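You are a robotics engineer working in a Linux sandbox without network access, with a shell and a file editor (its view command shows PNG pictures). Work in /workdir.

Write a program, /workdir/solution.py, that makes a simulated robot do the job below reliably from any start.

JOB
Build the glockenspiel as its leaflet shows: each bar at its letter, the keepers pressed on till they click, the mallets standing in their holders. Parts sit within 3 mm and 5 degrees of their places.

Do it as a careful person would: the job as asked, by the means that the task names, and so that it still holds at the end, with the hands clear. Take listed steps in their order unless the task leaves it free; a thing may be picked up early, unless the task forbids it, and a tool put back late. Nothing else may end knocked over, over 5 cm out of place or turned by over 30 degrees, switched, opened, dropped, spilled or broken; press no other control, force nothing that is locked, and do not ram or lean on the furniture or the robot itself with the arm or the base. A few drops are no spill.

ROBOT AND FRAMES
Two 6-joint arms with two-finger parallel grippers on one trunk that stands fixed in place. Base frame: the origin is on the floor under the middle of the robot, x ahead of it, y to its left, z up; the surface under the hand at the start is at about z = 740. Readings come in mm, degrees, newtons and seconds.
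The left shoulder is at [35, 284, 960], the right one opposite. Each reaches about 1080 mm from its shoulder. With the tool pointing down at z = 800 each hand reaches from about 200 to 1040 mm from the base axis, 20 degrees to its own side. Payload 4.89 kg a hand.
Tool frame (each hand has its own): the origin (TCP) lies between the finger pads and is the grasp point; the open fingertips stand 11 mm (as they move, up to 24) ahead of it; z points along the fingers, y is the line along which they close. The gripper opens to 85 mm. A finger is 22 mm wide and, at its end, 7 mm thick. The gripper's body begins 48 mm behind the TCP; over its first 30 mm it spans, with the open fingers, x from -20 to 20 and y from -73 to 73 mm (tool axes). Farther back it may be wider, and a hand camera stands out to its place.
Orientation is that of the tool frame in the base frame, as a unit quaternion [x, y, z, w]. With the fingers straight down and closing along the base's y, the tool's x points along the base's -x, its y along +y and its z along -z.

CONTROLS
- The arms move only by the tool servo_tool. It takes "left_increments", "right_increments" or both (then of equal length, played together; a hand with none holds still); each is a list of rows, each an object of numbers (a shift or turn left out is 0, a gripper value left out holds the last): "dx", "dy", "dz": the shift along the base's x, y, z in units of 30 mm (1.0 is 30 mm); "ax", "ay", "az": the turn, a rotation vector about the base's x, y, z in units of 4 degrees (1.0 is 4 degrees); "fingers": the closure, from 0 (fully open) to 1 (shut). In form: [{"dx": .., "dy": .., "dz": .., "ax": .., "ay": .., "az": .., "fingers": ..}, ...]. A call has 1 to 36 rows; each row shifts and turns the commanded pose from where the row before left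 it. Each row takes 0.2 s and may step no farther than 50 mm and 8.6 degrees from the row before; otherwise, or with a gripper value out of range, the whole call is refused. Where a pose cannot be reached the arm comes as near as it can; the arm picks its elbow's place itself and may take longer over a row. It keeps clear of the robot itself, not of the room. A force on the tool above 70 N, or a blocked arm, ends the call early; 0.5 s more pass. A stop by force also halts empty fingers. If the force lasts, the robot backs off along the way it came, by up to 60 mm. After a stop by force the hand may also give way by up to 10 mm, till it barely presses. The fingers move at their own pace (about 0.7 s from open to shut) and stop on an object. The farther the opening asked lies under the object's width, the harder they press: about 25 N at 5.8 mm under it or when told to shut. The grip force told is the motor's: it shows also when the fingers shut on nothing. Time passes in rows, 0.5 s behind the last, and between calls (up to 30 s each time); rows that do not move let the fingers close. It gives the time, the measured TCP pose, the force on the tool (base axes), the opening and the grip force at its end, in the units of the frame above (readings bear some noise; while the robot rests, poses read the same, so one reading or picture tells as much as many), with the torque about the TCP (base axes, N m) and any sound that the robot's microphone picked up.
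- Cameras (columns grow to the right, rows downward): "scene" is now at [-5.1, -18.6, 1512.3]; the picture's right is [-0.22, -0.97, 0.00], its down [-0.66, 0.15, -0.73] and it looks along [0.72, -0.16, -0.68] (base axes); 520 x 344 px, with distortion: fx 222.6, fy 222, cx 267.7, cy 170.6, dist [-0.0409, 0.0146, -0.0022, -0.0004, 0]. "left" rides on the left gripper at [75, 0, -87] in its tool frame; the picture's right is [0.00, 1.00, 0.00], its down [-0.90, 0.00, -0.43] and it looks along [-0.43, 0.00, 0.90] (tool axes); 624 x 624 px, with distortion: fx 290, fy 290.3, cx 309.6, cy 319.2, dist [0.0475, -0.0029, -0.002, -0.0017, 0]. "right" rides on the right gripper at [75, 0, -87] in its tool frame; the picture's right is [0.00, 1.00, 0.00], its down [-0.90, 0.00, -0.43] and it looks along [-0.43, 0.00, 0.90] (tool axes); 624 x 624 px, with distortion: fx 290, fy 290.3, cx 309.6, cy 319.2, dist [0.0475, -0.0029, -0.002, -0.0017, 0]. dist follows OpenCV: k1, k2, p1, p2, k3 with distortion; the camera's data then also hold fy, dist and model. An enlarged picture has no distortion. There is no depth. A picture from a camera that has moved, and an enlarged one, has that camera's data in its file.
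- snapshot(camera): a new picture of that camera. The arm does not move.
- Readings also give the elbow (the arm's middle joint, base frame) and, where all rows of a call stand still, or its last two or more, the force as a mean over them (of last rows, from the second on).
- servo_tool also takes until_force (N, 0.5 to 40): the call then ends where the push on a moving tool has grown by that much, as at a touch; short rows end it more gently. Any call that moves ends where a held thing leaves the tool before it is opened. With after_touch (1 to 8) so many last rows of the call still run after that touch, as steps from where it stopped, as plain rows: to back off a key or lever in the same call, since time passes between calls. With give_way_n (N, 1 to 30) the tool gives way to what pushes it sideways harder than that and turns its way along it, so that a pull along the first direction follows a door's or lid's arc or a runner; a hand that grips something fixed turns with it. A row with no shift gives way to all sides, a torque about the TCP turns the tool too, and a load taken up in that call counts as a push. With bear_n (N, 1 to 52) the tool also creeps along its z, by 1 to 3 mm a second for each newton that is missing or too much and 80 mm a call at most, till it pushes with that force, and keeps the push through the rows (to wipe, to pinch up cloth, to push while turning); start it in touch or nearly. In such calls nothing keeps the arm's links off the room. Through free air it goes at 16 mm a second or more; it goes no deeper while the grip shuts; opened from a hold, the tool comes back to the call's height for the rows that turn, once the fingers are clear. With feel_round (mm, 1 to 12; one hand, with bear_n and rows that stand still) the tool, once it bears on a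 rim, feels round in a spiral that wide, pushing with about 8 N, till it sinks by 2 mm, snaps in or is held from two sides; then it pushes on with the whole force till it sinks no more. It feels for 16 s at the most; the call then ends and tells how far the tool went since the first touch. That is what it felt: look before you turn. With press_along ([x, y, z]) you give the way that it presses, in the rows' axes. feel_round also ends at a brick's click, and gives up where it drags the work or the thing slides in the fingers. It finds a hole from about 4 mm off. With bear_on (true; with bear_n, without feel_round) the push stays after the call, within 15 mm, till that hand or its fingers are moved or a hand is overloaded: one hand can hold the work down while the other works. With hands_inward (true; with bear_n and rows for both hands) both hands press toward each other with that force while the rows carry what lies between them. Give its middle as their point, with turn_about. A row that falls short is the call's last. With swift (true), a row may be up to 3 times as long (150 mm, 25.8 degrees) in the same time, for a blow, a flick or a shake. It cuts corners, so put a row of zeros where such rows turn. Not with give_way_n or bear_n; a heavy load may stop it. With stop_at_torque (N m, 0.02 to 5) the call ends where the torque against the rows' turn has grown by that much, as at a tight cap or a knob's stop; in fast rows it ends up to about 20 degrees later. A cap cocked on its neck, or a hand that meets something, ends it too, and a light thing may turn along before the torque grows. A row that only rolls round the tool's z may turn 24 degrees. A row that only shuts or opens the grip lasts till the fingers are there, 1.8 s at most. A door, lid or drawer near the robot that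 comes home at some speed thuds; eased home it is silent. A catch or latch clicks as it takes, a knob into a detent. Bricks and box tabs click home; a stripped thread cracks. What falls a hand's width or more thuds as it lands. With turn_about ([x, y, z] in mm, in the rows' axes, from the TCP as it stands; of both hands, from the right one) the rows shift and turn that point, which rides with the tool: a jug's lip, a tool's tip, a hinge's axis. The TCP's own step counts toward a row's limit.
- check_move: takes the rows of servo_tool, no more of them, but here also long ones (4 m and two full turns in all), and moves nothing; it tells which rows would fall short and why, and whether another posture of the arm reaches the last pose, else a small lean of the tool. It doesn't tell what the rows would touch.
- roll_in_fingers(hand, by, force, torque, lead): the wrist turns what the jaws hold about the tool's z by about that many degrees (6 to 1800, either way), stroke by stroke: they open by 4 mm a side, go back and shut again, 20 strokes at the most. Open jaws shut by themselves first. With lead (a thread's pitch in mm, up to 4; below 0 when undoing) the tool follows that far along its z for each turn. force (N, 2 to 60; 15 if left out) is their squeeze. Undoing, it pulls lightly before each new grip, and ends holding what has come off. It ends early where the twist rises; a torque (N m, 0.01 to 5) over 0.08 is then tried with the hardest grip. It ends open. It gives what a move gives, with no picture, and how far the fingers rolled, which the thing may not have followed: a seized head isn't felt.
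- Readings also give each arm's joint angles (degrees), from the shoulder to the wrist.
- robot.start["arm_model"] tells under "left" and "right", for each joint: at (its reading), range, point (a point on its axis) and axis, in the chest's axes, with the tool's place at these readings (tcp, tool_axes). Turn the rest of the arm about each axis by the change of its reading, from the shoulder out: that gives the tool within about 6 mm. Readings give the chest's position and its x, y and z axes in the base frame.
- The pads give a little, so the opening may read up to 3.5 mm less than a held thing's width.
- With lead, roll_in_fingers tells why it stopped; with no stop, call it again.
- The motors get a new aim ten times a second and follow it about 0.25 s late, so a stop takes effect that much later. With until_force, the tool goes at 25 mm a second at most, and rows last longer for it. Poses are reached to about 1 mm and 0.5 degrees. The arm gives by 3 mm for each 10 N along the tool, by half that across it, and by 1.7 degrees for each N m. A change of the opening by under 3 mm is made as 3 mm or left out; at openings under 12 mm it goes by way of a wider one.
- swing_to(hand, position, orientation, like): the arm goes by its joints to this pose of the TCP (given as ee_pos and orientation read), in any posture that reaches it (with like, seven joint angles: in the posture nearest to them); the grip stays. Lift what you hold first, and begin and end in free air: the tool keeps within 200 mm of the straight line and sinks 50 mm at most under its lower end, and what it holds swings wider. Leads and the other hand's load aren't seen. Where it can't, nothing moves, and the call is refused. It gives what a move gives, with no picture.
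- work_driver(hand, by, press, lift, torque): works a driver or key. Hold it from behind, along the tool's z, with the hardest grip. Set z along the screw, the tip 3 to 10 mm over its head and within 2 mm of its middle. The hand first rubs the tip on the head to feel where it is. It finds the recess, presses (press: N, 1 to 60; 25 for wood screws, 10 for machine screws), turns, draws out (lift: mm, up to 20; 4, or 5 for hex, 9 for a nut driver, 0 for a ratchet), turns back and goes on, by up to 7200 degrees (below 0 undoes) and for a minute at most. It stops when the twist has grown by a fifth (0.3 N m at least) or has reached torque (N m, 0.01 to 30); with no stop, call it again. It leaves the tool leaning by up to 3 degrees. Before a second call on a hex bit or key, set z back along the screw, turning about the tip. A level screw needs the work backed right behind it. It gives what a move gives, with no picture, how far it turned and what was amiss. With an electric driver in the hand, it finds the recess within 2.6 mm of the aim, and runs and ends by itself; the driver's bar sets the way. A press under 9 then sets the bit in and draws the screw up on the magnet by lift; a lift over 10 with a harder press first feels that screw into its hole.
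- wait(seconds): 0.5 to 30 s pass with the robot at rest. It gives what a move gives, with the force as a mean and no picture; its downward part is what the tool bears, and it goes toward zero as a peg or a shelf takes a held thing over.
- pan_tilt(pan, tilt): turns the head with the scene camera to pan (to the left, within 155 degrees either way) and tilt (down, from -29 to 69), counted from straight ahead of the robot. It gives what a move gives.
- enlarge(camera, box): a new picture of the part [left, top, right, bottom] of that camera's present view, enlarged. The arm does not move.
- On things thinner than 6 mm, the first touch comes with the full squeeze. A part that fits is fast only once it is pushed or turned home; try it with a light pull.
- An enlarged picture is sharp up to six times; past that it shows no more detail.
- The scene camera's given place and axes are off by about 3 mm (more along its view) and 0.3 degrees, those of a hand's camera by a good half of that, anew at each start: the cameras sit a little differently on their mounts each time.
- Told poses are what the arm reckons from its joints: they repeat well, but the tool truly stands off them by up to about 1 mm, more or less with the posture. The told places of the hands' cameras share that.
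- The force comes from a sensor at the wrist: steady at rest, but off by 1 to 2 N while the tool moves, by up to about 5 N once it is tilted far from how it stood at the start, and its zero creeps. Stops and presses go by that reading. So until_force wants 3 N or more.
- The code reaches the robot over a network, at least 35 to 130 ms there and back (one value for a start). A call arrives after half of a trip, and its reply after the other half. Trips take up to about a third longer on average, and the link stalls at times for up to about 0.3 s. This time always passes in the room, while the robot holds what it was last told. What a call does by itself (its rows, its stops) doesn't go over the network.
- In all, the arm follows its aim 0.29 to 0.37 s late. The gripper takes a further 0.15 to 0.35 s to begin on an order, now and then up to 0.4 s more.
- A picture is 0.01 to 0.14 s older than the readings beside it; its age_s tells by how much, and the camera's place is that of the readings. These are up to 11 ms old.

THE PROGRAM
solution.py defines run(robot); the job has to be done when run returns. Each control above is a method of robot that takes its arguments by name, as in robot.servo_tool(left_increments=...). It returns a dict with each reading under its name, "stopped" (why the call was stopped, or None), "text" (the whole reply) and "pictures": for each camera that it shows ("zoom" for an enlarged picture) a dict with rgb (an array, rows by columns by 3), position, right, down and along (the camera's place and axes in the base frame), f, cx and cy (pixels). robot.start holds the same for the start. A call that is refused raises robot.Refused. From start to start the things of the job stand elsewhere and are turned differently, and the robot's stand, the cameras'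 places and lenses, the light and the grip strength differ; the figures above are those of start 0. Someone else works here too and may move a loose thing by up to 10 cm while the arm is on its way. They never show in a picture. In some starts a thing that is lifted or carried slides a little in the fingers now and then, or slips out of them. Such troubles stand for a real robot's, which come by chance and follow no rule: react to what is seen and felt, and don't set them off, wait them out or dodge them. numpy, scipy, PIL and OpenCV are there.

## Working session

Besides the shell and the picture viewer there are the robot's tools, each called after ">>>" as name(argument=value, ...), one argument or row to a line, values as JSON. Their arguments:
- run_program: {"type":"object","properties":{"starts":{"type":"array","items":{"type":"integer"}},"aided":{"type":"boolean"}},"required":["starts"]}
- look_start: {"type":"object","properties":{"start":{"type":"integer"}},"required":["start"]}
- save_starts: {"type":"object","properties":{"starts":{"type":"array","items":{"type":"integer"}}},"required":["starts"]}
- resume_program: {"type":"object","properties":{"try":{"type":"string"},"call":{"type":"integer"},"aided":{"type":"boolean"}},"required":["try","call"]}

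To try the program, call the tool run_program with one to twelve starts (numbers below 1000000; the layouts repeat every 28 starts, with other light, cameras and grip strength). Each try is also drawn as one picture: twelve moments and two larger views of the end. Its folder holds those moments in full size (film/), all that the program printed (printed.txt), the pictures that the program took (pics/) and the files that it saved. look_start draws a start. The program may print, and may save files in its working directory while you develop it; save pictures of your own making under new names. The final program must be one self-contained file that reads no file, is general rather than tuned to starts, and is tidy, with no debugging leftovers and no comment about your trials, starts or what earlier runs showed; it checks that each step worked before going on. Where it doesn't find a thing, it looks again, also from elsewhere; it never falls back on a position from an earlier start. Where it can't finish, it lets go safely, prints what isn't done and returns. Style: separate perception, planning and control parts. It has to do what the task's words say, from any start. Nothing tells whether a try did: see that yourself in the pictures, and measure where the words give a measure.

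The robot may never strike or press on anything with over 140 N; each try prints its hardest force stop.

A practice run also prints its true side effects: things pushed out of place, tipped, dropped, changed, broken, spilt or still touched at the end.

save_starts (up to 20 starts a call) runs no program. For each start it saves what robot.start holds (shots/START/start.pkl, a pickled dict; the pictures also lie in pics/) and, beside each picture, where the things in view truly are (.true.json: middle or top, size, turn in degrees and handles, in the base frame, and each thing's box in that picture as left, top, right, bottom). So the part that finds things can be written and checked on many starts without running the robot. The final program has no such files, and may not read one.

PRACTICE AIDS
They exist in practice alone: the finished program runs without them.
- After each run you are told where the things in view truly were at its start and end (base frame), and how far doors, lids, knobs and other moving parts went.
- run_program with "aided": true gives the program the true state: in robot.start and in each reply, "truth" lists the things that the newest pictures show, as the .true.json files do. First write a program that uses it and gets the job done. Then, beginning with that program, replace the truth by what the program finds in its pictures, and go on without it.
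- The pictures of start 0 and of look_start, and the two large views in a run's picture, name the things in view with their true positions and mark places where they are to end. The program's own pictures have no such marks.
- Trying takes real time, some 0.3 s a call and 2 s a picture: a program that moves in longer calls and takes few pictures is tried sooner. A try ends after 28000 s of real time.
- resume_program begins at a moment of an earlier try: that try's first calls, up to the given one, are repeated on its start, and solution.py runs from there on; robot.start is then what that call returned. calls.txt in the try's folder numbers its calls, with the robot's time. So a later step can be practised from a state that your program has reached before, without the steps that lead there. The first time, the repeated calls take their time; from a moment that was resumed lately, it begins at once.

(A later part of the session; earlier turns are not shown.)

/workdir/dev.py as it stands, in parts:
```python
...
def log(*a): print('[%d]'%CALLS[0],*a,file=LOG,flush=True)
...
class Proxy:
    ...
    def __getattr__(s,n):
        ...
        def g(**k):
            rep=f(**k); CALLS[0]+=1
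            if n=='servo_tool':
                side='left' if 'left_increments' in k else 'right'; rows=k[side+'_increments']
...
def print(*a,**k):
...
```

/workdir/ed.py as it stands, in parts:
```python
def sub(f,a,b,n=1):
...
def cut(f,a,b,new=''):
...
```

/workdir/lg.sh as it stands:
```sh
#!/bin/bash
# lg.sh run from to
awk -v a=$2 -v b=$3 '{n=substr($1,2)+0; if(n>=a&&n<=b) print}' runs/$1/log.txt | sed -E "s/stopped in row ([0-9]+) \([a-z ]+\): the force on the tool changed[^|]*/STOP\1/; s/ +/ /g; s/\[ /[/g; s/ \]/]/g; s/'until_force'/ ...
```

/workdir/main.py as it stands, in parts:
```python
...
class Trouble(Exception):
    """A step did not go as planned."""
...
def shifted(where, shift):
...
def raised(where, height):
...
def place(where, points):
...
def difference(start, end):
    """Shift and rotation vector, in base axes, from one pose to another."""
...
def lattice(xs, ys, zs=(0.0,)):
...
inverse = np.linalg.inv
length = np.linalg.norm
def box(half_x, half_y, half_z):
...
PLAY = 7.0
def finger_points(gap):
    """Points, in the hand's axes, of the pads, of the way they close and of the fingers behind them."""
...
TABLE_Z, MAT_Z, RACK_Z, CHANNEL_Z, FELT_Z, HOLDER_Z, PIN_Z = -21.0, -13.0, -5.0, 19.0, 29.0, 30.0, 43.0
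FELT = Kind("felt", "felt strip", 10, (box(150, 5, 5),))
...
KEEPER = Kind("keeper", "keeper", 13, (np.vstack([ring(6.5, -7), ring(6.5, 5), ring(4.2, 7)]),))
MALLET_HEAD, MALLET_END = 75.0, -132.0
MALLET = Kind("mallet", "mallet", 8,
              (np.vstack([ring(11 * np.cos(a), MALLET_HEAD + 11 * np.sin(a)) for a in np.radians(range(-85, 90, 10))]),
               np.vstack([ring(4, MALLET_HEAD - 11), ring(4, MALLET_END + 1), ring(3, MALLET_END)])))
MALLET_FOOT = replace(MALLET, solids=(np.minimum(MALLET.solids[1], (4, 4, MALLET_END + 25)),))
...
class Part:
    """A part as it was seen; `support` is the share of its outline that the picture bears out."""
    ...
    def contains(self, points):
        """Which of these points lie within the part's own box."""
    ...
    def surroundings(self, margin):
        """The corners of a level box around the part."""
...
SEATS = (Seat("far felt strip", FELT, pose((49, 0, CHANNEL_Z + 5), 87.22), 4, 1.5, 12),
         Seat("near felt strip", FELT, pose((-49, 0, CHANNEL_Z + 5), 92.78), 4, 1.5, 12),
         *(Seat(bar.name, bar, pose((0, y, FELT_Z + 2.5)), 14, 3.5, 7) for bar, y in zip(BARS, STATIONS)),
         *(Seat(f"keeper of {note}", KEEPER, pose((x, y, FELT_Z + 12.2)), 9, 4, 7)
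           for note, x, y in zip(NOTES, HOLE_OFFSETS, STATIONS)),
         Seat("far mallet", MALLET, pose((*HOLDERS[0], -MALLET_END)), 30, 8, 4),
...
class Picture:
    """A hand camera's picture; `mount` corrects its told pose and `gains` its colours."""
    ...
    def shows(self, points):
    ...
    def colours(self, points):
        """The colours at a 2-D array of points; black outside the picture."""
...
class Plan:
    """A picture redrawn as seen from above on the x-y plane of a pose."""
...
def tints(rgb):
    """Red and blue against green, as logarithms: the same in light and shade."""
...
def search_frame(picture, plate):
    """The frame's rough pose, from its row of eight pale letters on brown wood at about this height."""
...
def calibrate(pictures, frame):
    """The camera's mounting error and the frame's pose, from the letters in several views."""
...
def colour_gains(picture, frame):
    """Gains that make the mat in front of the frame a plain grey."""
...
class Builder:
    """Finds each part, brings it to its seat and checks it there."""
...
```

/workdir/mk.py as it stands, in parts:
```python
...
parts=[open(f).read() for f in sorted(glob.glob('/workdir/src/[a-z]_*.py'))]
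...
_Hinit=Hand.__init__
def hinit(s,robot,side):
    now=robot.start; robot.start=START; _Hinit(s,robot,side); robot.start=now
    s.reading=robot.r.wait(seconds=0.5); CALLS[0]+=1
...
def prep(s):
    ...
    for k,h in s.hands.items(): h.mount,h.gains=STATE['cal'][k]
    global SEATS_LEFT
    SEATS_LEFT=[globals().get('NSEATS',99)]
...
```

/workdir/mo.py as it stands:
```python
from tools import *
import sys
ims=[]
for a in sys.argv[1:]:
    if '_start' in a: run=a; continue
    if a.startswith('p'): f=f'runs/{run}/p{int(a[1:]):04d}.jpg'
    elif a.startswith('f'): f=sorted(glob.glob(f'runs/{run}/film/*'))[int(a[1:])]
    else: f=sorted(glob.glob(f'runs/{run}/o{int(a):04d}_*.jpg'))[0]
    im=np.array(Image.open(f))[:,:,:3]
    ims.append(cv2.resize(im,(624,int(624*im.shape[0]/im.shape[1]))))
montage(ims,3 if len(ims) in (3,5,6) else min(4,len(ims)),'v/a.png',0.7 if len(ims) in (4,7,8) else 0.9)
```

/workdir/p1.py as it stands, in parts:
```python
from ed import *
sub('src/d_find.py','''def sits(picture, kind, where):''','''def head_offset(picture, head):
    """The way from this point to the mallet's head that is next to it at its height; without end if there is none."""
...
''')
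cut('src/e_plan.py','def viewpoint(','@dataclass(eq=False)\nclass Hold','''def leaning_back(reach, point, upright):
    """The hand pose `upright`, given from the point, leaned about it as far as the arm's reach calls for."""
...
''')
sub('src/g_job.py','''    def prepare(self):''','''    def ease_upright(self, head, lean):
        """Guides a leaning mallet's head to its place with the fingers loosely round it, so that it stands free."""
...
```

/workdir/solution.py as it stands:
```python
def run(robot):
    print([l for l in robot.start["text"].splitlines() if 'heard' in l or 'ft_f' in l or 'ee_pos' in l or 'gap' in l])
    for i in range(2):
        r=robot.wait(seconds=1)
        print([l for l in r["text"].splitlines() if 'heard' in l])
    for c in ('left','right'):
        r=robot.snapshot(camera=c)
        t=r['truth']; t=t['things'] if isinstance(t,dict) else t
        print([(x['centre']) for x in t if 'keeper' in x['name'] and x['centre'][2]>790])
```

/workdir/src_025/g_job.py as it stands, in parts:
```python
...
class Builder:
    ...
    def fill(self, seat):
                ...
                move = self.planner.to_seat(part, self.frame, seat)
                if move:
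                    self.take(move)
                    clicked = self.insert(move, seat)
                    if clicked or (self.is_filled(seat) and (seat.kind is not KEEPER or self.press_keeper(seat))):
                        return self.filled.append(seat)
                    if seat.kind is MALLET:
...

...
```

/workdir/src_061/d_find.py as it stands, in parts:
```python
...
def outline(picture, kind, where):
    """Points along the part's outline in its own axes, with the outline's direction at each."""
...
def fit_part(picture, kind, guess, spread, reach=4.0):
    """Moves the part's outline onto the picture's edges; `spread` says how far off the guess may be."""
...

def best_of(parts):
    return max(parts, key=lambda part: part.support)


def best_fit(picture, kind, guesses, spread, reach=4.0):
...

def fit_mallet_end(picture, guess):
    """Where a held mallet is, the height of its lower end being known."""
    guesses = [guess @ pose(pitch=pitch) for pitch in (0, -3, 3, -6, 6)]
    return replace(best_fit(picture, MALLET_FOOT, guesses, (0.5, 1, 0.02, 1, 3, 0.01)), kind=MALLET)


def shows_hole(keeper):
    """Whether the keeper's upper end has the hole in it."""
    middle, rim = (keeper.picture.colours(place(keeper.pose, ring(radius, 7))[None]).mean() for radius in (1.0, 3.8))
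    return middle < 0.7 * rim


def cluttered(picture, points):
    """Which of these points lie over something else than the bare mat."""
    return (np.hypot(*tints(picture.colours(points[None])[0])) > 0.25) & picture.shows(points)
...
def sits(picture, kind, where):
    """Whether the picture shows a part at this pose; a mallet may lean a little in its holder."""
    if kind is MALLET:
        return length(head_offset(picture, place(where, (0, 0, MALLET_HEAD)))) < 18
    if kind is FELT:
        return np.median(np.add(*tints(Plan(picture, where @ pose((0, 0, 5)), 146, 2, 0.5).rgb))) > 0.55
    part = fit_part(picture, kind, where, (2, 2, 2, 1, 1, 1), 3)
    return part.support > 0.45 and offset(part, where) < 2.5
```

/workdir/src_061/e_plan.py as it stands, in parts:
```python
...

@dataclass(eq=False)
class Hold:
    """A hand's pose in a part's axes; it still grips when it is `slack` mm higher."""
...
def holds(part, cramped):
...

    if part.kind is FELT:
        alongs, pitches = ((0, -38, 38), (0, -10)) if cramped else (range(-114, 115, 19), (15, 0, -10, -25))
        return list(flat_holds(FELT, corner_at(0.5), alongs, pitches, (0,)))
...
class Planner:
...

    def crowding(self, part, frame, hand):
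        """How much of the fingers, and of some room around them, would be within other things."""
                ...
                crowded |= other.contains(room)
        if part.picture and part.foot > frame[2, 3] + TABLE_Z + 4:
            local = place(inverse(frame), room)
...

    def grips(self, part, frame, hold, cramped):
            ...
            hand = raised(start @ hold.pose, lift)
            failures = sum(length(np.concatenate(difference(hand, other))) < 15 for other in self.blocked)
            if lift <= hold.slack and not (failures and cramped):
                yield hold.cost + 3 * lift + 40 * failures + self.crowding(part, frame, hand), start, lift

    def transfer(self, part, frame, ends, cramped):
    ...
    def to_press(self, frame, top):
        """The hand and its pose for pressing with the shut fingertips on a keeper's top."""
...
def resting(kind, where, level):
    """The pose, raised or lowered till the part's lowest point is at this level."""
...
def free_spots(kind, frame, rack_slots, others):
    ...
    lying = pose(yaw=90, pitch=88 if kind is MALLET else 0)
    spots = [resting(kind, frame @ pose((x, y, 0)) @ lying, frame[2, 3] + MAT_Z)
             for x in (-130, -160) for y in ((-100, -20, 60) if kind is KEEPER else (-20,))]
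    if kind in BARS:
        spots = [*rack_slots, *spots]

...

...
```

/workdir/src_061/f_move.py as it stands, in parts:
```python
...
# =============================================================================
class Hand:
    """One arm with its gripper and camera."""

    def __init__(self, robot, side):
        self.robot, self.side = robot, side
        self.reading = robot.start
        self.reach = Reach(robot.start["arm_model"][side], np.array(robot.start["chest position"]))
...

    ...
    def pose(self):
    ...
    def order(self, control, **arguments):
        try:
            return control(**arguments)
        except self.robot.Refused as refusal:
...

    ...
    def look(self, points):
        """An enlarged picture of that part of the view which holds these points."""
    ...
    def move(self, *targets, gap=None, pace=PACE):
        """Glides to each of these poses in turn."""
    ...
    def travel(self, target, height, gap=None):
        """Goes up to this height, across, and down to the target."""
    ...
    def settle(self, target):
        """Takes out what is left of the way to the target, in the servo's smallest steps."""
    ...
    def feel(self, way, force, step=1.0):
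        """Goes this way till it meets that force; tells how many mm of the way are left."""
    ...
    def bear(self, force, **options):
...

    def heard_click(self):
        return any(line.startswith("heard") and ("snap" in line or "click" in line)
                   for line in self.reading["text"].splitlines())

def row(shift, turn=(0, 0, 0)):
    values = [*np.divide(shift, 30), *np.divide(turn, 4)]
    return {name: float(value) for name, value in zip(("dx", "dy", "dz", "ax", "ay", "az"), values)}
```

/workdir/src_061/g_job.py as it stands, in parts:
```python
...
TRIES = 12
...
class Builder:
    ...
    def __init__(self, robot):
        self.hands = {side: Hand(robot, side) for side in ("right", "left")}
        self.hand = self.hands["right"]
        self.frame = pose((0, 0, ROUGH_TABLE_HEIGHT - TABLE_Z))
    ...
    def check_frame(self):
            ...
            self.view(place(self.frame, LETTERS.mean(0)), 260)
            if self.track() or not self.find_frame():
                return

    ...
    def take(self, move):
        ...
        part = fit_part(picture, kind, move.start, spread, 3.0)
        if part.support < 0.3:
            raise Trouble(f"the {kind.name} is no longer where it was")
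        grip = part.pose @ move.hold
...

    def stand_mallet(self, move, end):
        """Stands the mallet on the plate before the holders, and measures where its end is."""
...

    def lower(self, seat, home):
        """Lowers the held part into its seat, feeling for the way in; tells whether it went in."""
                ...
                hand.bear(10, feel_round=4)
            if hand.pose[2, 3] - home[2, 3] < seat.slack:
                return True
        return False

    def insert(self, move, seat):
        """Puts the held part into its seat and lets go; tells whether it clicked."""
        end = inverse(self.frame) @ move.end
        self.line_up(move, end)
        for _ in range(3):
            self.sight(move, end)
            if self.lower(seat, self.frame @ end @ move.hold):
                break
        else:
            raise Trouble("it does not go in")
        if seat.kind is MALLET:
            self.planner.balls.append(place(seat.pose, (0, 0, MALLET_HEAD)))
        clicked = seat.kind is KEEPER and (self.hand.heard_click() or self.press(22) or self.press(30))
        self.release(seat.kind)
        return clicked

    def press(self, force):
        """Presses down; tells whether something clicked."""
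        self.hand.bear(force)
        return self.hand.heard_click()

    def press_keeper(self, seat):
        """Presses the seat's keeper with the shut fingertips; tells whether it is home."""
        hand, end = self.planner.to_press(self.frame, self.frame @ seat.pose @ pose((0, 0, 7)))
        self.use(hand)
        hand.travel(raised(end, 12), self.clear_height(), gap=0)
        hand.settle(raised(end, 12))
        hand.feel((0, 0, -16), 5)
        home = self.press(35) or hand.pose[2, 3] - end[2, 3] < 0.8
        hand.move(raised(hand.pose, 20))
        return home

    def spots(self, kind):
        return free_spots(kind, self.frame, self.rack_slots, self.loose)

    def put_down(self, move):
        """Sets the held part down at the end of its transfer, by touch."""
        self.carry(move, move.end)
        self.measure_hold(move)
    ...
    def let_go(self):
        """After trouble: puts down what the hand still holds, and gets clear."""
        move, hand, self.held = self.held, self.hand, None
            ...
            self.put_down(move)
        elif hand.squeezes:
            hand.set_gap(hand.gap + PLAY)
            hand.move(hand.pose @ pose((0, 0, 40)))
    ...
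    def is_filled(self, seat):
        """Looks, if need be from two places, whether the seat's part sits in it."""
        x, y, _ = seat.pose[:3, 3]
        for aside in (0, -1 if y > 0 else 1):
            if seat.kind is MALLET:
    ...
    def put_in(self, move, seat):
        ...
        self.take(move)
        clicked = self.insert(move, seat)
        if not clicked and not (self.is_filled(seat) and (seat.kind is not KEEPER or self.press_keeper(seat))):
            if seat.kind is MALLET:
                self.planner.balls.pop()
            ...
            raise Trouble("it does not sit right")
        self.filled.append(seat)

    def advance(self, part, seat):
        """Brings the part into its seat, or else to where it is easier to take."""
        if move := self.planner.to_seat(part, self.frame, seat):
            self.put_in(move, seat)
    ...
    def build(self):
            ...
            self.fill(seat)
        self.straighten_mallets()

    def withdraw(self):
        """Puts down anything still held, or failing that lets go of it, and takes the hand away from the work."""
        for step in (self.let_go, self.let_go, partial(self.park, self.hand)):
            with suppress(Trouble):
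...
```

```bash
cd /workdir && cat > p2.py <<'E'
from ed import *
# ---- perception
cut('src/d_find.py','def fit_mallet_end','def shows_hole','''def fit_mallet_end(picture, guess):
    """Where a held mallet is, which may have turned in the fingers."""
    guesses = [guess @ pose(pitch=pitch) for pitch in range(-21, 22, 3)]
    return replace(best_fit(picture, MALLET_FOOT, guesses, (0.5, 1, 0.02, 1, 3, 0.01)), kind=MALLET)


def holds_shaft(picture, holder):
    """Whether a pale shaft rises from the holder's mouth, rather than before or behind the holder."""
    mouth, wall = (np.median(picture.colours(place(holder, lattice((x,), (-1.5, 0, 1.5), heights)[0]))[..., 1])
                   for x, heights in ((-2, HOLDER_Z + np.arange(-1, 2)), (-11, np.arange(14, 25))))
    return mouth > 1.3 * wall


''')
cut('src/d_find.py','''    if kind is FELT:
        return np.median(np.add''','    part = fit_part(picture, kind, where, (2, 2, 2, 1, 1, 1), 3)','''    if kind is FELT:
        plans = [Plan(picture, where @ pose((along, 0, 5)), half, 2, 0.25)
                 for along, half in ((0, 146), (-151.5, 0.25), (151.5, 0.25))]
        body, *past_ends = (np.median(np.add(*tints(plan.rgb))) > 0.55 for plan in plans)
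        return body and not any(past_ends)
''')
sub('src/d_find.py','''"""Whether the picture shows a part at this pose; a mallet may lean a little in its holder."""''',
 '''"""Whether the picture shows a part at this pose; a mallet may lean a little, but no end of a felt may ride up."""''')
# ---- planning
sub('src/e_plan.py','range(-114, 115, 19)','range(-133, 134, 19)')
sub('src/e_plan.py','''            failures = sum(length(np.concatenate(difference(hand, other))) < 15 for other in self.blocked)
            if lift <= hold.slack and not (failures and cramped):
                yield hold.cost + 3 * lift + 40 * failures + self.crowding(part, frame, hand), start, lift
''','''            obstacles = (sum(length(np.concatenate(difference(hand, other))) < 15 for other in self.blocked)
                         + self.within_others(fingers + (0, 0, lift)).any())
            if lift <= hold.slack and not (obstacles and cramped):
                yield hold.cost + 3 * lift + 40 * obstacles + self.crowding(part, frame, hand), start, lift
''')
cut('src/e_plan.py','    def crowding(','        if part.picture and','''    def within_others(self, points):
        """Which of these points lie within the loose parts."""
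        within = np.zeros(len(points), bool)
        for other in self.loose:
            if length(other.middle - points[0]) < other.kind.size + 50:
                within |= other.contains(points)
        return within

    def crowding(self, part, frame, hand):
        """How much of the fingers, and of some room around them, would be within other things."""
        room = place(hand, finger_points(part.kind.width + PLAY + 3) * (1.15, 1, 1))
        crowded = self.within_others(room)
''')
sub('src/e_plan.py','''    spots = [resting(kind, frame @ pose((x, y, 0)) @ lying, frame[2, 3] + MAT_Z)
             for x in (-130, -160) for y in ((-100, -20, 60) if kind is KEEPER else (-20,))]
''','''    spots = [resting(kind, frame @ pose((x, y, 0)) @ lying, frame[2, 3] + MAT_Z)
             for x in ((-130, -160, -116) if kind is FELT else (-130, -160))
             for y in ((-100, -20, 60) if kind is KEEPER else (-20,))]
''')
sub('src/e_plan.py','''@dataclass(eq=False)
class Hold:''','''def checking_views(seat):
    """Points, in the frame's axes, and the distances from which to look at them for checking a seat."""
    x, y, _ = seat.pose[:3, 3]
    if seat.kind is FELT:
        return [((ahead, 0, FELT_Z), 190) for ahead in (-25, -50)]
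    if seat.kind is MALLET:
        return [((x - 25, y + aside, 100), 260) for aside in (50, 20)]
    return [((-25, y - aside * np.sign(y), FELT_Z), 200 + 0.35 * seat.kind.size) for aside in (0, 50)]


@dataclass(eq=False)
class Hold:''')
# ---- control
sub('src/f_move.py','''class Hand:
    """One arm with its gripper and camera."""

    def __init__(self, robot, side):
        self.robot, self.side = robot, side
''','''class Microphone:
    """Counts the keepers that are fast: each clicks as it takes, and pops if it comes off again."""

    def __init__(self):
        self.fast = 0

    def listen(self, reply):
        for line in reply["text"].splitlines():
            if line.startswith("heard"):
                self.fast += line.count("snap") + line.count("click") - line.count("pop")
        return reply


class Hand:
    """One arm with its gripper and camera."""

    def __init__(self, robot, side, microphone):
        self.robot, self.side, self.microphone = robot, side, microphone
''')
sub('src/f_move.py','return control(**arguments)','return self.microphone.listen(control(**arguments))')
cut('src/f_move.py','''
    def heard_click''','''

def row(''')
# ---- job
sub('src/g_job.py','''        self.hands = {side: Hand(robot, side) for side in ("right", "left")}
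''','''        self.microphone = Microphone()
        self.hands = {side: Hand(robot, side, self.microphone) for side in ("right", "left")}
''')
cut('src/g_job.py','    def stand_mallet','    def lower(','''    def measure_end(self, move, guess, margin):
        """Sees where the held mallet's lower end is."""
        part = fit_mallet_end(move.hand.look(Part(MALLET_FOOT, guess).surroundings(margin)), guess)
        if part.support < 0.4:
            raise Trouble("the mallet's end does not show")
        move.hold = inverse(part.pose) @ move.hand.pose

    def stand_mallet(self, move, end):
        """Stands the mallet on the plate before the holders, and measures where its end is."""
        hand = move.hand
        self.measure_end(move, hand.pose @ inverse(move.hold), 45)
        self.carry(move, self.frame @ shifted(end, (-60 - end[0, 3], 0, 0)))
        hand.move(raised(hand.pose, 25 - CARRY_Z))
        if not 0 < hand.feel((0, 0, -40), 3, step=1.5) < 30 or not hand.reading["stopped"]:
            raise Trouble("the mallet does not meet the plate")
        self.track()
        self.measure_end(move, resting(MALLET, hand.pose @ inverse(move.hold), self.level(0)), 20)
        hand.move(raised(hand.pose, HOLDER_Z + 12))

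''')
sub('src/g_job.py','''            if hand.pose[2, 3] - home[2, 3] < seat.slack:
                return True
        return False
''','''            if hand.pose[2, 3] - home[2, 3] < seat.slack:
                return seat.kind is not MALLET or self.is_in_holder(seat)
        return False

    def is_in_holder(self, seat):
        holder = self.frame @ raised(seat.pose, MALLET_END)
        return holds_shaft(self.hand.look(place(holder, box(20, 20, 0) + (0, 0, HOLDER_Z))), holder)
''')
cut('src/g_job.py','    def insert(','    def spots(','''    def insert(self, move, seat):
        """Puts the held part into its seat and lets go; a keeper is pressed till it clicks."""
        end = inverse(self.frame) @ move.end
        self.line_up(move, end)
        for _ in range(3):
            self.sight(move, end)
            if self.lower(seat, self.frame @ end @ move.hold):
                break
        else:
            raise Trouble("it does not go in")
        if seat.kind is MALLET:
            self.planner.balls.append(place(seat.pose, (0, 0, MALLET_HEAD)))
        for force in (22, 30):
            if seat.kind is KEEPER and self.clicks_lacking() >= 0:
                self.hand.bear(force)
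        self.release(seat.kind)

    def keepers(self):
        return [seat for seat in self.filled if seat.kind is KEEPER]

    def clicks_lacking(self):
        return len(self.keepers()) - self.microphone.fast

    def secure_keepers(self):
        """Presses on the keepers with the shut fingertips, the newest first, till all have clicked and stay on."""
        for seat in itertools.islice(itertools.cycle(self.keepers()[::-1]), TRIES):
            if self.clicks_lacking() <= 0:
                return
            hand, end = self.planner.to_press(self.frame, self.frame @ seat.pose @ pose((0, 0, 7)))
            self.use(hand)
            hand.travel(raised(end, 12), self.clear_height(), gap=0)
            hand.settle(raised(end, 12))
            hand.feel((0, 0, -16), 5)
            hand.bear(35)
            hand.move(raised(hand.pose, 6), pace=1)
            hand.move(raised(hand.pose, 20))

''')
cut('src/g_job.py','''        x, y, _ = seat.pose[:3, 3]
        for aside in (0, -1''','            self.track()\n            due','''        for point, distance in checking_views(seat):
            self.view(place(self.frame, point), distance)
''')
cut('src/g_job.py','''        clicked = self.insert(move, seat)''','''            if seat.kind is MALLET:
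                self.planner.balls.pop()''','''        self.insert(move, seat)
        if not (seat.kind is KEEPER and self.clicks_lacking() < 0 or self.is_filled(seat)):
''')
sub('src/g_job.py','''        self.filled.append(seat)

''','''        self.filled.append(seat)
        if seat.kind is KEEPER:
            self.secure_keepers()

''')
sub('src/g_job.py','''        elif hand.squeezes:
            hand.set_gap''','''            return
        if move:
            self.loose[:] = [part for part in self.loose if part.kind is not move.kind]
        if hand.squeezes:
            hand.set_gap''')
sub('src/g_job.py','''        """After trouble: puts down what the hand still holds, and gets clear."""''',
'''        """After trouble: puts down what the hand still holds; what it has lost is to be sought before its like."""''')
sub('src/g_job.py','''        self.straighten_mallets()

''','''        self.straighten_mallets()
        if self.clicks_lacking() > 0:
            raise Trouble("a keeper has not clicked")

''')
E
python3 p2.py && python3 mk.py && python3 lint.py && grep -n "Hand.__init__\|hinit" -r mk.py dev.py; cat e8.py e9.py
```

```text
1643 lines
mk.py:23:_Hinit=Hand.__init__
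mk.py:24:def hinit(s,robot,side):
mk.py:27:Hand.__init__=hinit
NSEATS=2
NSEATS=2; SEED=1; PDROP=1; ROWS=(2,44)
RNG=[None]; DROP=[None]
_play=Hand.play
def play(s,rows,**o):
    who=[f.name for f in traceback.extract_stack()]
    if DROP[0] is not None and 'carry' in who and len(rows)>3 and B[0].held:
        if DROP[0]>=len(rows): DROP[0]-=len(rows); return _play(s,rows,**o)
        n=max(2,int(DROP[0])); DROP[0]=None
        rows=[dict(r) for r in rows[:n+3]]; rows[min(max(n-2,0),len(rows)-1)]['fingers']=1-(B[0].held.kind.width+6)/85
        _play(s,rows); log('PRINT DEVDROP at',loc(s.pose),'row',n)
        _play(s,[{'fingers':1}]); s.reading['stopped']='dev drop'; return True
    return _play(s,rows,**o)
Hand.play=play
_fill2=Builder.fill
def fill2(s,seat):
    if seat in s.filled: return
    if RNG[0] is None: RNG[0]=np.random.default_rng(int(abs(s.frame[1,3])*1000)+SEED)
    DROP[0]=RNG[0].uniform(*ROWS) if RNG[0].random()<PDROP else None
    _fill2(s,seat)
Builder.fill=fill2
Builder.straighten_mallets=lambda s: None
```

```bash
cd /workdir && cat > p2.py <<'E'
from ed import *
sub('src/g_job.py','''        if not 0 < hand.feel((0, 0, -40), 3, step=1.5) < 30 or not hand.reading["stopped"]:
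''','''        if not 4 < hand.feel((0, 0, -40), 3, step=1.5) < 26:
''')
sub('src/g_job.py','''            hand.move(raised(hand.pose, 6), pace=1)
''','')
sub('mk.py','def hinit(s,robot,side):','def hinit(s,robot,side,m):')
sub('mk.py','_Hinit(s,robot,side)','_Hinit(s,robot,side,m)')
sub('mk.py','''    global SEATS_LEFT''','''    s.microphone.fast=len(s.keepers())
    global SEATS_LEFT''')
sub('dev.py','''            if n=='servo_tool':''','''            if n!='servo_tool' and 'heard' in rep['text']: log('     ',n,[l for l in rep['text'].split('\\n') if 'heard' in l])
            if n=='servo_tool':''')
sub('dev.py','''_ffs=''','''_hs=holds_shaft
def holds_shaft(picture,holder):
    r=_hs(picture,holder)
    log('  shaft',r,[float(np.median(picture.colours(place(holder, lattice((x,), (-1.5, 0, 1.5), heights)[0]))[..., 1])) for x, heights in ((-2, HOLDER_Z + np.arange(-1, 2)), (-11, np.arange(14, 25)))]); return r
_sits=sits
def sits(picture,kind,where):
    r=_sits(picture,kind,where)
    if kind is FELT: log('  sits',r,np.array([np.median(np.add(*tints(Plan(picture, where @ pose((a, 0, 5)), h, 2, 0.25).rgb))) for a,h in ((0,146),(-151.5,.25),(151.5,.25),(-150.5,.25),(150.5,.25))]))
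    return r
_ffs=''')
E
python3 p2.py; cat > mkstate.py <<'E'
# mkstate.py RUN START CALL FILLED : state file for resuming a clean run
import glob,json,pickle,sys,numpy as np
from PIL import Image
from main import *
run,start,call,filled=sys.argv[1],sys.argv[2],int(sys.argv[3]),int(sys.argv[4]); d='runs/'+run
fs=sorted(glob.glob(f'{d}/pics/*_zoom.png'),key=lambda f:int(f.split('/')[-1].split('_')[0]))
def data(f):
    j=json.load(open(f[:-4]+'.json')); j['rgb']=np.array(Image.open(f))[:,:,:3]; return j
ds=[data(f) for f in fs[:11]]
frame=search_frame(Picture(ds[0]),761); cal={}
for side,k in (('left',1),('right',6)):
    mount,frame=calibrate([Picture(x) for x in ds[k:k+5]],frame); cal[side]=(mount,colour_gains(Picture(ds[k]),frame))
pickle.dump(dict(frame=frame,loose=[],slots=[],filled=filled,hand='right',cal=cal),open(f'{d}/state_{call}.pkl','wb'))
st=pickle.load(open(f'shots/{start}/start.pkl','rb')); st.pop('truth',None)
st['pictures']={k:{**v,'rgb':np.zeros((*np.shape(v['rgb'])[:2],1),np.uint8)[:,:,:0]} for k,v in st['pictures'].items()}
pickle.dump(st,open(f'{d}/start.pkl','wb')); print(frame[:3,3])
E
```

```text
(no output)
```

>>> save_starts(
  starts=[118,122,114],
)

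```text
shots/118: start.pkl, pics/000_scene.true.json, pics/000_right.true.json, pics/000_left.true.json
shots/122: start.pkl, pics/000_scene.true.json, pics/000_right.true.json, pics/000_left.true.json
shots/114: start.pkl, pics/000_scene.true.json, pics/000_right.true.json, pics/000_left.true.json
```

```bash
cd /workdir && python3 mk.py && python3 mkstate.py 061_start118 118 336 13 && cat > e10.py <<'E'
NSEATS=1
_prep=Builder.prepare
def prep2(s):
    _prep(s); s.microphone.fast-=1
    s.hand.move(s.hand.pose@pose((0,0,40)))
    log('sits',s.is_filled(SEATS[12]))
    s.secure_keepers(); log('lacking',s.clicks_lacking())
Builder.prepare=prep2
E
python3 mk.py e10.py 061_start118 336
```

```text
[ 891.48414827 -144.74523199  760.89221113]
[647.9]
```

>>> resume_program(
  try="061_start118",
  call=336,
  aided=true,
)

```text
start 118: the program ran to its end; ended at 755 s after 66 calls; force stops 0; side effects: none; picture: runs/065_start118/film.png
truly, at the start (base frame, mm): felt strip middle [763.0, -164.0, 753.0], turned -90.0 degrees; mallet middle [652.0, -143.0, 761.0], turned 0.0 degrees; felt strip middle [726.0, -164.0, 753.0], turned -90.0 degrees; mallet middle [687.0, -175.0, 761.0], turned 180.0 degrees; low c note bar middle [829.0, 123.0, 758.0], turned 0.0 degrees; d note bar middle [886.0, -451.0, 758.0], turned 0.0 degrees; e note bar middle [943.0, 123.0, 758.0], turned 0.0 degrees; f note bar middle [772.0, -451.0, 758.0], turned 0.0 degrees; g note bar middle [772.0, 123.0, 758.0], turned 0.0 degrees; a note bar middle [943.0, -451.0, 758.0], turned 0.0 degrees; b note bar middle [886.0, 123.0, 758.0], turned 0.0 degrees; high c note bar middle [829.0, -451.0, 758.0], turned 0.0 degrees; rubber keeper middle [720.0, 46.0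, 755.0], turned -48.0 degrees; rubber keeper middle [715.0, -395.0, 755.0], turned -66.0 degrees; rubber keeper middle [681.0, 71.0, 755.0], turned -7.0 degrees; rubber keeper middle [668.0, -422.0, 755.0], turned -90.0 degrees
truly, at the end (base frame, mm): felt strip middle [842.0, -145.0, 785.0], turned -87.0 degrees; mallet middle [652.0, -143.0, 761.0], turned 0.0 degrees; felt strip middle [940.0, -146.0, 785.0], turned -93.0 degrees; mallet middle [687.0, -175.0, 761.0], turned 180.0 degrees; low c note bar middle [891.0, -11.0, 792.0], turned -90.0 degrees; d note bar middle [891.0, -49.0, 792.0], turned -90.0 degrees; e note bar middle [890.0, -87.0, 792.0], turned 90.0 degrees; f note bar middle [890.0, -125.0, 792.0], turned -90.0 degrees; g note bar middle [891.0, -163.0, 792.0], turned -90.0 degrees; a note bar middle [890.0, -202.0, 792.0], turned -90.0 degrees; b note bar middle [889.0, -239.0, 792.0], turned -90.0 degrees; high c note bar middle [889.0, -278.0, 792.0], turned -90.0 degrees; rubber keeper middle [933.0, -50.0, 802.0], turned -48.0 degrees; rubber keeper middle [715.0, -395.0, 755.0], turned -66.0 degrees; rubber keeper middle [929.0, -126.0, 802.0], turned -9.0 degrees; rubber keeper middle [668.0, -422.0, 755.0], turned -90.0 degrees
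The glockenspiel is built.
```

```bash
cd /workdir && r=$(ls runs | tail -1); echo $r; ./lg.sh $r 0 2000 200 | grep -v track
```

```text
065_start118
[339] lag [0.1 -0.2 -11.8] spare 37 36 [13.3, 65.4, 0.0, 34.2, 109.4, 92.3, 13.5]
[342] fit sits keeper s1.0 [39.7 57.4 43.1 -0.0 0.2 0.0] d [0.3 0.4 1.9 0.0 0.2 -0.0] off 1.4
[342] sits True
[345] r 16 {uf: 5} [48.7 56.9 53.0 -0.1 -15.0 -0.1] F [-0.4 -0.3 1.7] T [0.3 -0.3 0.3] gap 0.0 15.1 STOP15
[346] r 5 {'bear_n': 35} [49.1 57.1 51.6 -0.1 -15.6 -0.0] F [-6.2 -2.4 33.1] T [-0.4 2.3 0.8] gap 0.0 15.3 heard: snap
[347] lag [-0.5 0.2 -19.8] spare 43 44 [13.6, 65.7, 0.0, 37.8, 118.3, 93.6, 13.5]
[347] lacking 0
[347] SEAT keeper of F t 662.0
[348] r 9 {} [-132.2 -20.1 187.8 -0.0 -0.2 -0.1] F [0.2 0.5 -0.1] T [-0.7 0.5 0.] gap 0.0 20.0 heard: pop
[354] examine keeper [-219.2 -60.6 -15.3] s0.6 -> None
[366] fit grounded keeper s0.9 [-209.5 214.5 -5.9 0.5 0. 0.] d [-0.0 -0. 0.0 0. 0. 0.2] off 0.0
[366] examine keeper [-209.9 214.8 -5.2] s0.9 -> [-209.5 214.5 -5.9 0.5 0. 0.]
[366] take right cost 4 [-207.9 214.6 -8.5 0.5 -10. 0.] -> [39.8 19. 38.6 -0. -10. 0.]
[368] fit take keeper s0.9 [-209.8 214.8 -5.8 0.5 0. 0.] d [-0.3 0.2 0.1 0. 0. -0.0] off 0.3
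[370] r 15 {uf: 5} [-207.4 214.1 -9.0 0.3 -10.1 0.] F [-0.7 0. 0.1] T [-0.1 -1. 0.1] gap 20.0 0.1 
[373] r 1 {} [-208.6 214.6 -8.0 0.3 -10.1 0.] F [-0.6 0.4 0.] T [-0.6 -0.8 0.] gap 11.5 24.6 
[374] r 4 {uf: 12} [-208.7 214.4 7.5 0.3 -10.1 0.] F [-0.1 0.1 -0.1] T [-0.2 -0.1 0.] gap 11.5 24.6 
[378] fit fit_held keeper s0.8 [-20.7 19.9 69.4 0.2 -0.1 0.0] d [-0.3 0.9 0.7 0.0 0.1 0.] off 1.0
[381] r 15 {uf: 7} [39.6 18.2 40.7 -0.1 -10.2 -0.0] F [-0.5 0.2 1.3] T [-0.4 -0.6 0.1] gap 12.8 24.7 STOP15
[382] r 5 {'bear_n': 22} [40.1 18.4 38.5 -0. -10.6 -0.0] F [-4.3 -0.8 18.9] T [-1.3 0.3 0.1] gap 12.8 24.9 
[383] r 5 {'bear_n': 30} [40.0 18.2 36.9 -0.0 -10.6 -0.2] F [-6.8 -1.8 28.9] T [-2. 1.8 0.3] gap 12.8 25.0 heard: snap
[384] r 1 {} [40.0 18.2 37.0 -0.0 -10.5 -0.3] F [-0.6 0.3 0.4] T [-0.5 -0.7 0.1] gap 20.0 0.0 
[388] fit sits keeper s1.0 [38.0 19.3 41.4 -0. 0.0 0.0] d [-0.1 0.3 0.2 0.0 0.0 -0.] off 0.4
[391] r 16 {uf: 5} [47.3 19.3 49.9 -0.1 -10.1 -0.1] F [0. 0.3 1.1] T [-0.4 -0.3 0.1] gap 0.0 20.0 STOP16
[392] r 5 {'bear_n': 35} [47.7 19.4 49.7 -0.2 -10.6 -0.2] F [-4.1 -1.3 33.7] T [-1.8 3.4 -0.2] gap 0.0 14.9 
[393] lag [0.0 0.0 -19.7] spare 36 37 [10.9, 66.3, 0.0, 34.9, 111.2, 92.3, 11.3]
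[397] r 16 {uf: 5} [48.2 56.6 52.2 -0.1 -14.9 0.2] F [-0.6 0.1 2.] T [-0.4 -0.3 0.1] gap 0.0 19.8 STOP16
[398] r 5 {'bear_n': 35} [48.8 56.7 50.7 -0.1 -15.4 0.3] F [-6.2 -2.1 33.3] T [-0.8 3.2 0.3] gap 0.0 15.4 heard: snap
[399] lag [-0.0 0.1 -19.9] spare 42 41 [13.6, 66.1, 0.0, 36.8, 117.3, 93.7, 13.7]
[399] PRINT The glockenspiel is built.
[400] r 1 {} [48.4 56.4 49.9 -0.1 -14.8 -0.1] F [-0.5 -0.4 0.6] T [-0.5 0.2 0.] gap 8.0 0.2 
```

```bash
cd /workdir && python3 - <<'E'
from ed import *
sub('src/g_job.py','''            hand.bear(35)
            hand.move(raised(hand.pose, 20))''','''            hand.bear(35)
            hand.move(raised(hand.pose, 45))''')
E
python3 mk.py && python3 mkstate.py 061_start122 122 36 0 && python3 mk.py e8.py 061_start122 36
```

```text
[889.35103417 -96.07183435 760.55108483]
[76.5]
```

>>> resume_program(
  try="061_start122",
  call=36,
  aided=true,
)

```text
start 122: the program ran to its end; ended at 204 s after 77 calls; force stops 0; side effects: none; picture: runs/066_start122/film.png
truly, at the start (base frame, mm): felt strip middle [763.0, -114.0, 753.0], turned -90.0 degrees; mallet middle [652.0, -93.0, 761.0], turned 0.0 degrees; felt strip middle [726.0, -114.0, 753.0], turned -90.0 degrees; mallet middle [687.0, -125.0, 761.0], turned 180.0 degrees; low c note bar middle [829.0, 173.0, 758.0], turned 0.0 degrees; d note bar middle [886.0, -401.0, 758.0], turned 0.0 degrees; e note bar middle [943.0, 173.0, 758.0], turned 0.0 degrees; f note bar middle [772.0, -401.0, 758.0], turned 0.0 degrees; g note bar middle [772.0, 173.0, 758.0], turned 0.0 degrees; a note bar middle [943.0, -401.0, 758.0], turned 0.0 degrees; b note bar middle [886.0, 173.0, 758.0], turned 0.0 degrees; high c note bar middle [829.0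, -401.0, 758.0], turned 0.0 degrees; rubber keeper middle [683.0, 49.0, 755.0], turned 167.0 degrees; rubber keeper middle [740.0, -288.0, 755.0], turned 37.0 degrees; rubber keeper middle [659.0, 78.0, 755.0], turned -22.0 degrees; rubber keeper middle [663.0, -333.0, 755.0], turned -82.0 degrees
truly, at the end (base frame, mm): felt strip middle [941.0, -95.0, 785.0], turned -93.0 degrees; mallet middle [652.0, -93.0, 761.0], turned 0.0 degrees; felt strip middle [842.0, -96.0, 785.0], turned -87.0 degrees; mallet middle [687.0, -125.0, 761.0], turned 180.0 degrees; low c note bar middle [829.0, 173.0, 758.0], turned 0.0 degrees; d note bar middle [886.0, -401.0, 758.0], turned 0.0 degrees; e note bar middle [943.0, 173.0, 758.0], turned 0.0 degrees; f note bar middle [772.0, -401.0, 758.0], turned 0.0 degrees; g note bar middle [772.0, 173.0, 758.0], turned 0.0 degrees; a note bar middle [943.0, -401.0, 758.0], turned 0.0 degrees; b note bar middle [886.0, 173.0, 758.0], turned 0.0 degrees; high c note bar middle [829.0, -401.0, 758.0], turned 0.0 degrees; rubber keeper middle [683.0, 49.0, 755.0], turned 167.0 degrees; rubber keeper middle [740.0, -288.0, 755.0], turned 37.0 degrees; rubber keeper middle [659.0, 78.0, 755.0], turned -22.0 degrees; rubber keeper middle [663.0, -333.0, 755.0], turned -82.0 degrees
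far felt strip: the felt strip is no longer where it was
near felt strip: the felt strip is no longer where it was
The glockenspiel is built.
```

```bash
cd /workdir && r=$(ls runs | tail -1); echo $r; ./lg.sh $r 0 2000 200 | grep -v track
```

```text
066_start122
[38] SEAT far felt strip t 77.6
[42] fit grounded felt strip s0.7 [-164.4 -18.8 -7.9 90.0 -0. -0.] d [0.1 -0. 0.0 -0. -0. -0.0] off 0.2
[42] examine felt strip [-164.4 -19.3 -8.6] s0.8 -> [-164.4 -18.8 -7.9 90.0 -0. -0.]
[42] take right cost 57 [-164.3 -151.8 -7.4 -89.9 0. 0.] -> [-116. -153. -7.5 -90. 0. 0.]
[44] fit take felt strip s0.2 [-165.2 -18.8 -8.1 -89.9 0.0 0.] d [-0. -0.8 -0.2 0. 0.0 -0.0] off 1.0
[44] PRINT far felt strip: the felt strip is no longer where it was
[48] fit grounded felt strip s0.8 [-148.7 45.6 -7.9 89.6 0. -0.] d [-0.7 -0. 0.0 -0. 0. 0.0] off 0.7
[48] examine felt strip [-148.5 45.4 -8.6] s0.8 -> [-148.7 45.6 -7.9 89.6 0. -0.]
[48] take right cost 57 [-147.9 178.6 -7.4 89.6 0. -0.] -> [-116. 113. -7.5 90. 0. 0.]
[50] fit take felt strip s0.4 [-148.7 45.6 -8.1 89.7 0.0 -0.] d [-0. 0.0 -0.1 -0. 0.0 0.0] off 0.2
[51] r 16 {uf: 5} [-148.2 178.5 -7.8 89.8 0.1 0.1] F [-0.3 0.3 0.6] T [-0.5 -0.3 0.2] gap 16.8 0.0 
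[52] r 1 {} [-148.1 178.5 -7.8 89.8 0.2 0.2] F [-0.3 0.3 0.6] T [-0.5 -0.6 0.2] gap 8.0 42.8 
[53] r 4 {uf: 12} [-148.0 178.6 8.1 89.8 0.1 0.1] F [-0.2 0.2 0.2] T [-0.2 -0.2 -0.2] gap 8.0 42.7 
[55] fit fit_held felt strip s0.3 [-117.2 -20.2 29.5 89.8 0.3 0.1] d [-0. 0.5 -0.0 0.0 0.3 0.1] off 1.3
[57] r 13 {uf: 3} [-115.0 112.4 -7.8 90.3 0.0 0.0] F [-0.6 0.3 1.1] T [-2.7 -0.9 0.] gap 8.0 42.6 STOP13
[58] r 1 {} [-115.0 112.5 -7.8 90.4 -0.5 0.0] F [-0.1 -0.5 0.6] T [0.5 -0.2 0.3] gap 16.8 0.1 
[61] fit grounded felt strip s0.7 [-115. -21.1 -8.0 90.4 0. -0.] d [-0.5 -0.0 -0.0 -0. 0. 0.0] off 0.5
[61] examine felt strip [-116. -20. -8.] s1.0 -> [-115. -21.1 -8.0 90.4 0. -0.]
[61] take right cost 14 [-115. -21.1 -7.5 -89.6 -0. 0.] -> [48.9 0. 25.2 -92.7 0. 10.]
[63] fit take felt strip s0.6 [-115.4 -21.1 -8.0 -89.6 0.0 -0.] d [-0. -0.4 0.0 -0. 0.0 -0.0] off 0.5
[66] r 16 {uf: 5} [-115.1 -21.4 -7.4 -89.5 0.0 0.2] F [-0.4 0.1 0.5] T [-0.2 -0.6 0.1] gap 16.8 0.1 
[67] r 1 {} [-115.1 -21.4 -7.4 -89.5 0.0 0.2] F [-0.3 -0.1 0.6] T [0.1 -0.4 0.1] gap 8.0 42.9 
[68] r 4 {uf: 12} [-114.9 -21.5 8.2 -89.5 0.0 0.2] F [-0.4 0. -0.2] T [-0.1 -0.4 0.] gap 8.0 42.6 
[73] fit fit_held felt strip s0.3 [-115.5 0.4 67.7 -92.8 -0.1 10.4] d [0. -1.1 0.1 -0.0 0.0 0.1] off 1.4
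[76] r 10 {uf: 12} [50.4 -0.0 25.3 -92.9 0.1 10.2] F [-1.1 -0.2 4.6] T [-0.7 0.3 0.1] gap 8.0 42.6 
[77] r 1 {} [50.3 -0.0 25.4 -92.9 0.1 10.0] F [-0.4 0. -0.2] T [-0.1 -0.5 0.1] gap 16.8 0.0 
[81] sits True [0.8 0.3 0.1 0.3 0.3]
[81] SEAT near felt strip t 152.3
[83] examine felt strip [-149.0 25.6 -5.6] s0.6 -> [-167.9 -0.8 17.2 89.9 0.2 -0.0]
[83] take right cost 4 [-167.9 -0.8 17.7 89.9 0.2 -0.0] -> [-49. -0. 24.5 92.7 0. 0.]
[85] fit take felt strip s0.2 [-166.5 -0.8 17.2 90. 0.2 -0.0] d [-0. -1.4 -0.0 0. 0. 0.0] off 1.5
[85] PRINT near felt strip: the felt strip is no longer where it was
[91] fit grounded felt strip s0.7 [-164.8 -18.3 -8.0 90. 0. -0.] d [-0.2 -0.0 -0.0 -0. 0. 0.0] off 0.2
[91] examine felt strip [-164.8 -18.4 -8.4] s0.7 -> [-164.8 -18.3 -8.0 90. 0. -0.]
[91] take right cost 5 [-164.8 -18.3 -7.5 90. 0. -0.] -> [-49. 0. 24.5 92.7 0. 0.]
[93] fit take felt strip s0.6 [-165.0 -18.3 -7.9 90.0 0.0 0.] d [-0. 0.2 0.1 0. 0.0 0.0] off 0.3
[95] r 15 {uf: 5} [-164.7 -18.7 -8.0 90.1 -0.0 -0.0] F [-0.4 0.4 0.2] T [-0.5 -0.5 0.2] gap 16.8 0.1 
[96] r 1 {} [-164.7 -18.7 -7.9 90.1 -0.0 -0.0] F [-0.2 0. 0.2] T [0.6 -0.5 -0.1] gap 8.0 42.9 
[97] r 4 {uf: 12} [-165.0 -18.6 8.3 90.1 -0.0 -0.0] F [-0.3 0.3 -0.7] T [-0.3 -0.4 0.1] gap 8.0 42.4 
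[100] fit fit_held felt strip s0.4 [-117.1 0.2 66.2 92.9 0.1 0.2] d [-0. 0.6 -0.1 0. 0.2 0.1] off 1.2
[103] r 10 {uf: 12} [-48.5 -0.9 26.0 92.8 0.5 -0.5] F [-1.9 1.3 10.1] T [-6.2 0.1 0.1] gap 8.0 42.6 
[104] lag [-0.1 0.0 -4.1] spare 78 78 [13.4, 58.6, 0.0, 50.6, 109.5, 90.2, -79.4]
[107] r 10 {uf: 12} [-48.0 0.4 23.8 92.8 -0.3 -0.0] F [-0.5 1.1 2.8] T [-1.8 -0.7 1.] gap 8.0 43.1 
[108] r 1 {} [-47.7 0.1 21.6 92.8 -0.2 -0.2] F [0.3 0.4 0.9] T [-0.6 -0.3 0.2] gap 17.2 0.3 
[112] sits True [0.9 0.3 0.1 0.3 0.2]
[112] PRINT The glockenspiel is built.
```

```bash
cd /workdir && python3 mo.py 066_start122 44 50 p81 p83
```

```text
(no output)
```

View /workdir/v/a.png

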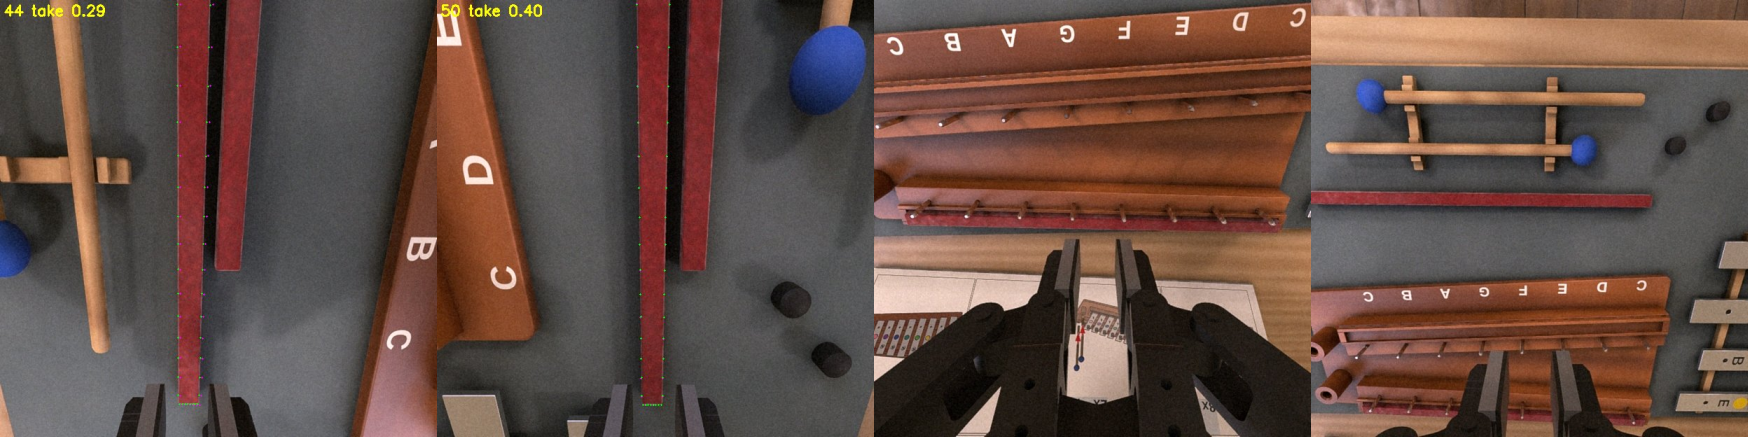

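```bash
cd /workdir && python3 - <<'E'
from ed import *
sub('src/g_job.py','''        if part.support < 0.3:
            raise Trouble(f"the {kind.name} is no longer''','''        if part.support <= 0.33 * share_in_view(part):
            raise Trouble(f"the {kind.name} is no longer''')
sub('src/d_find.py','''def best_of(parts):''','''def share_in_view(part):
    return part.picture.shows(place(part.pose, outline(part.picture, part.kind, part.pose)[0])).mean()


def best_of(parts):''')
E
cat > e11.py <<'E'
NSEATS=2
PERT={0:[(12,0),(-12,4)],1:[(-17,-6),(0,0)],2:[(0,0),(17,6)]}
LATE={0:[0,0],1:[0,8],2:[-8,0]}
def which(s): return int(abs(s.hand.reading['t']*0+CASE[0]))
CASE=[None]; N=[0]
_take=Builder.take
def take2(s,move):
    _take(s,move)
    if CASE[0] is None: CASE[0]={469:0,501:1,460:2}[[k for k in (469,501,460) if 0<=STATE_CALL[0]-k<3][0]]
    k=len(s.filled)-18
    if move.kind is MALLET and (k,'a') not in DONE:
        DONE.add((k,'a')); a,d=PERT[CASE[0]][k]; move.hold=pose((0,0,d),0,a)@move.hold; log('PRINT DEV turn',a,d)
DONE=set(); STATE_CALL=[0]
Builder.take=take2
_st=Builder.stand_mallet
def st2(s,move,end):
    _st(s,move,end); k=len(s.filled)-18
    if (k,'b') not in DONE:
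        DONE.add((k,'b')); a=LATE[CASE[0]][k]; move.hold=pose((0,0,0),0,a)@move.hold; log('PRINT DEV late',a)
Builder.stand_mallet=st2
_prep=Builder.prepare
def prep2(s): STATE_CALL[0]=CALLS[0]; _prep(s)
Builder.prepare=prep2
E
python3 mk.py e11.py 049_start109 469 049_start110 501 049_start111 460
```

```text
[819.6, 911.0, 822.6]
```

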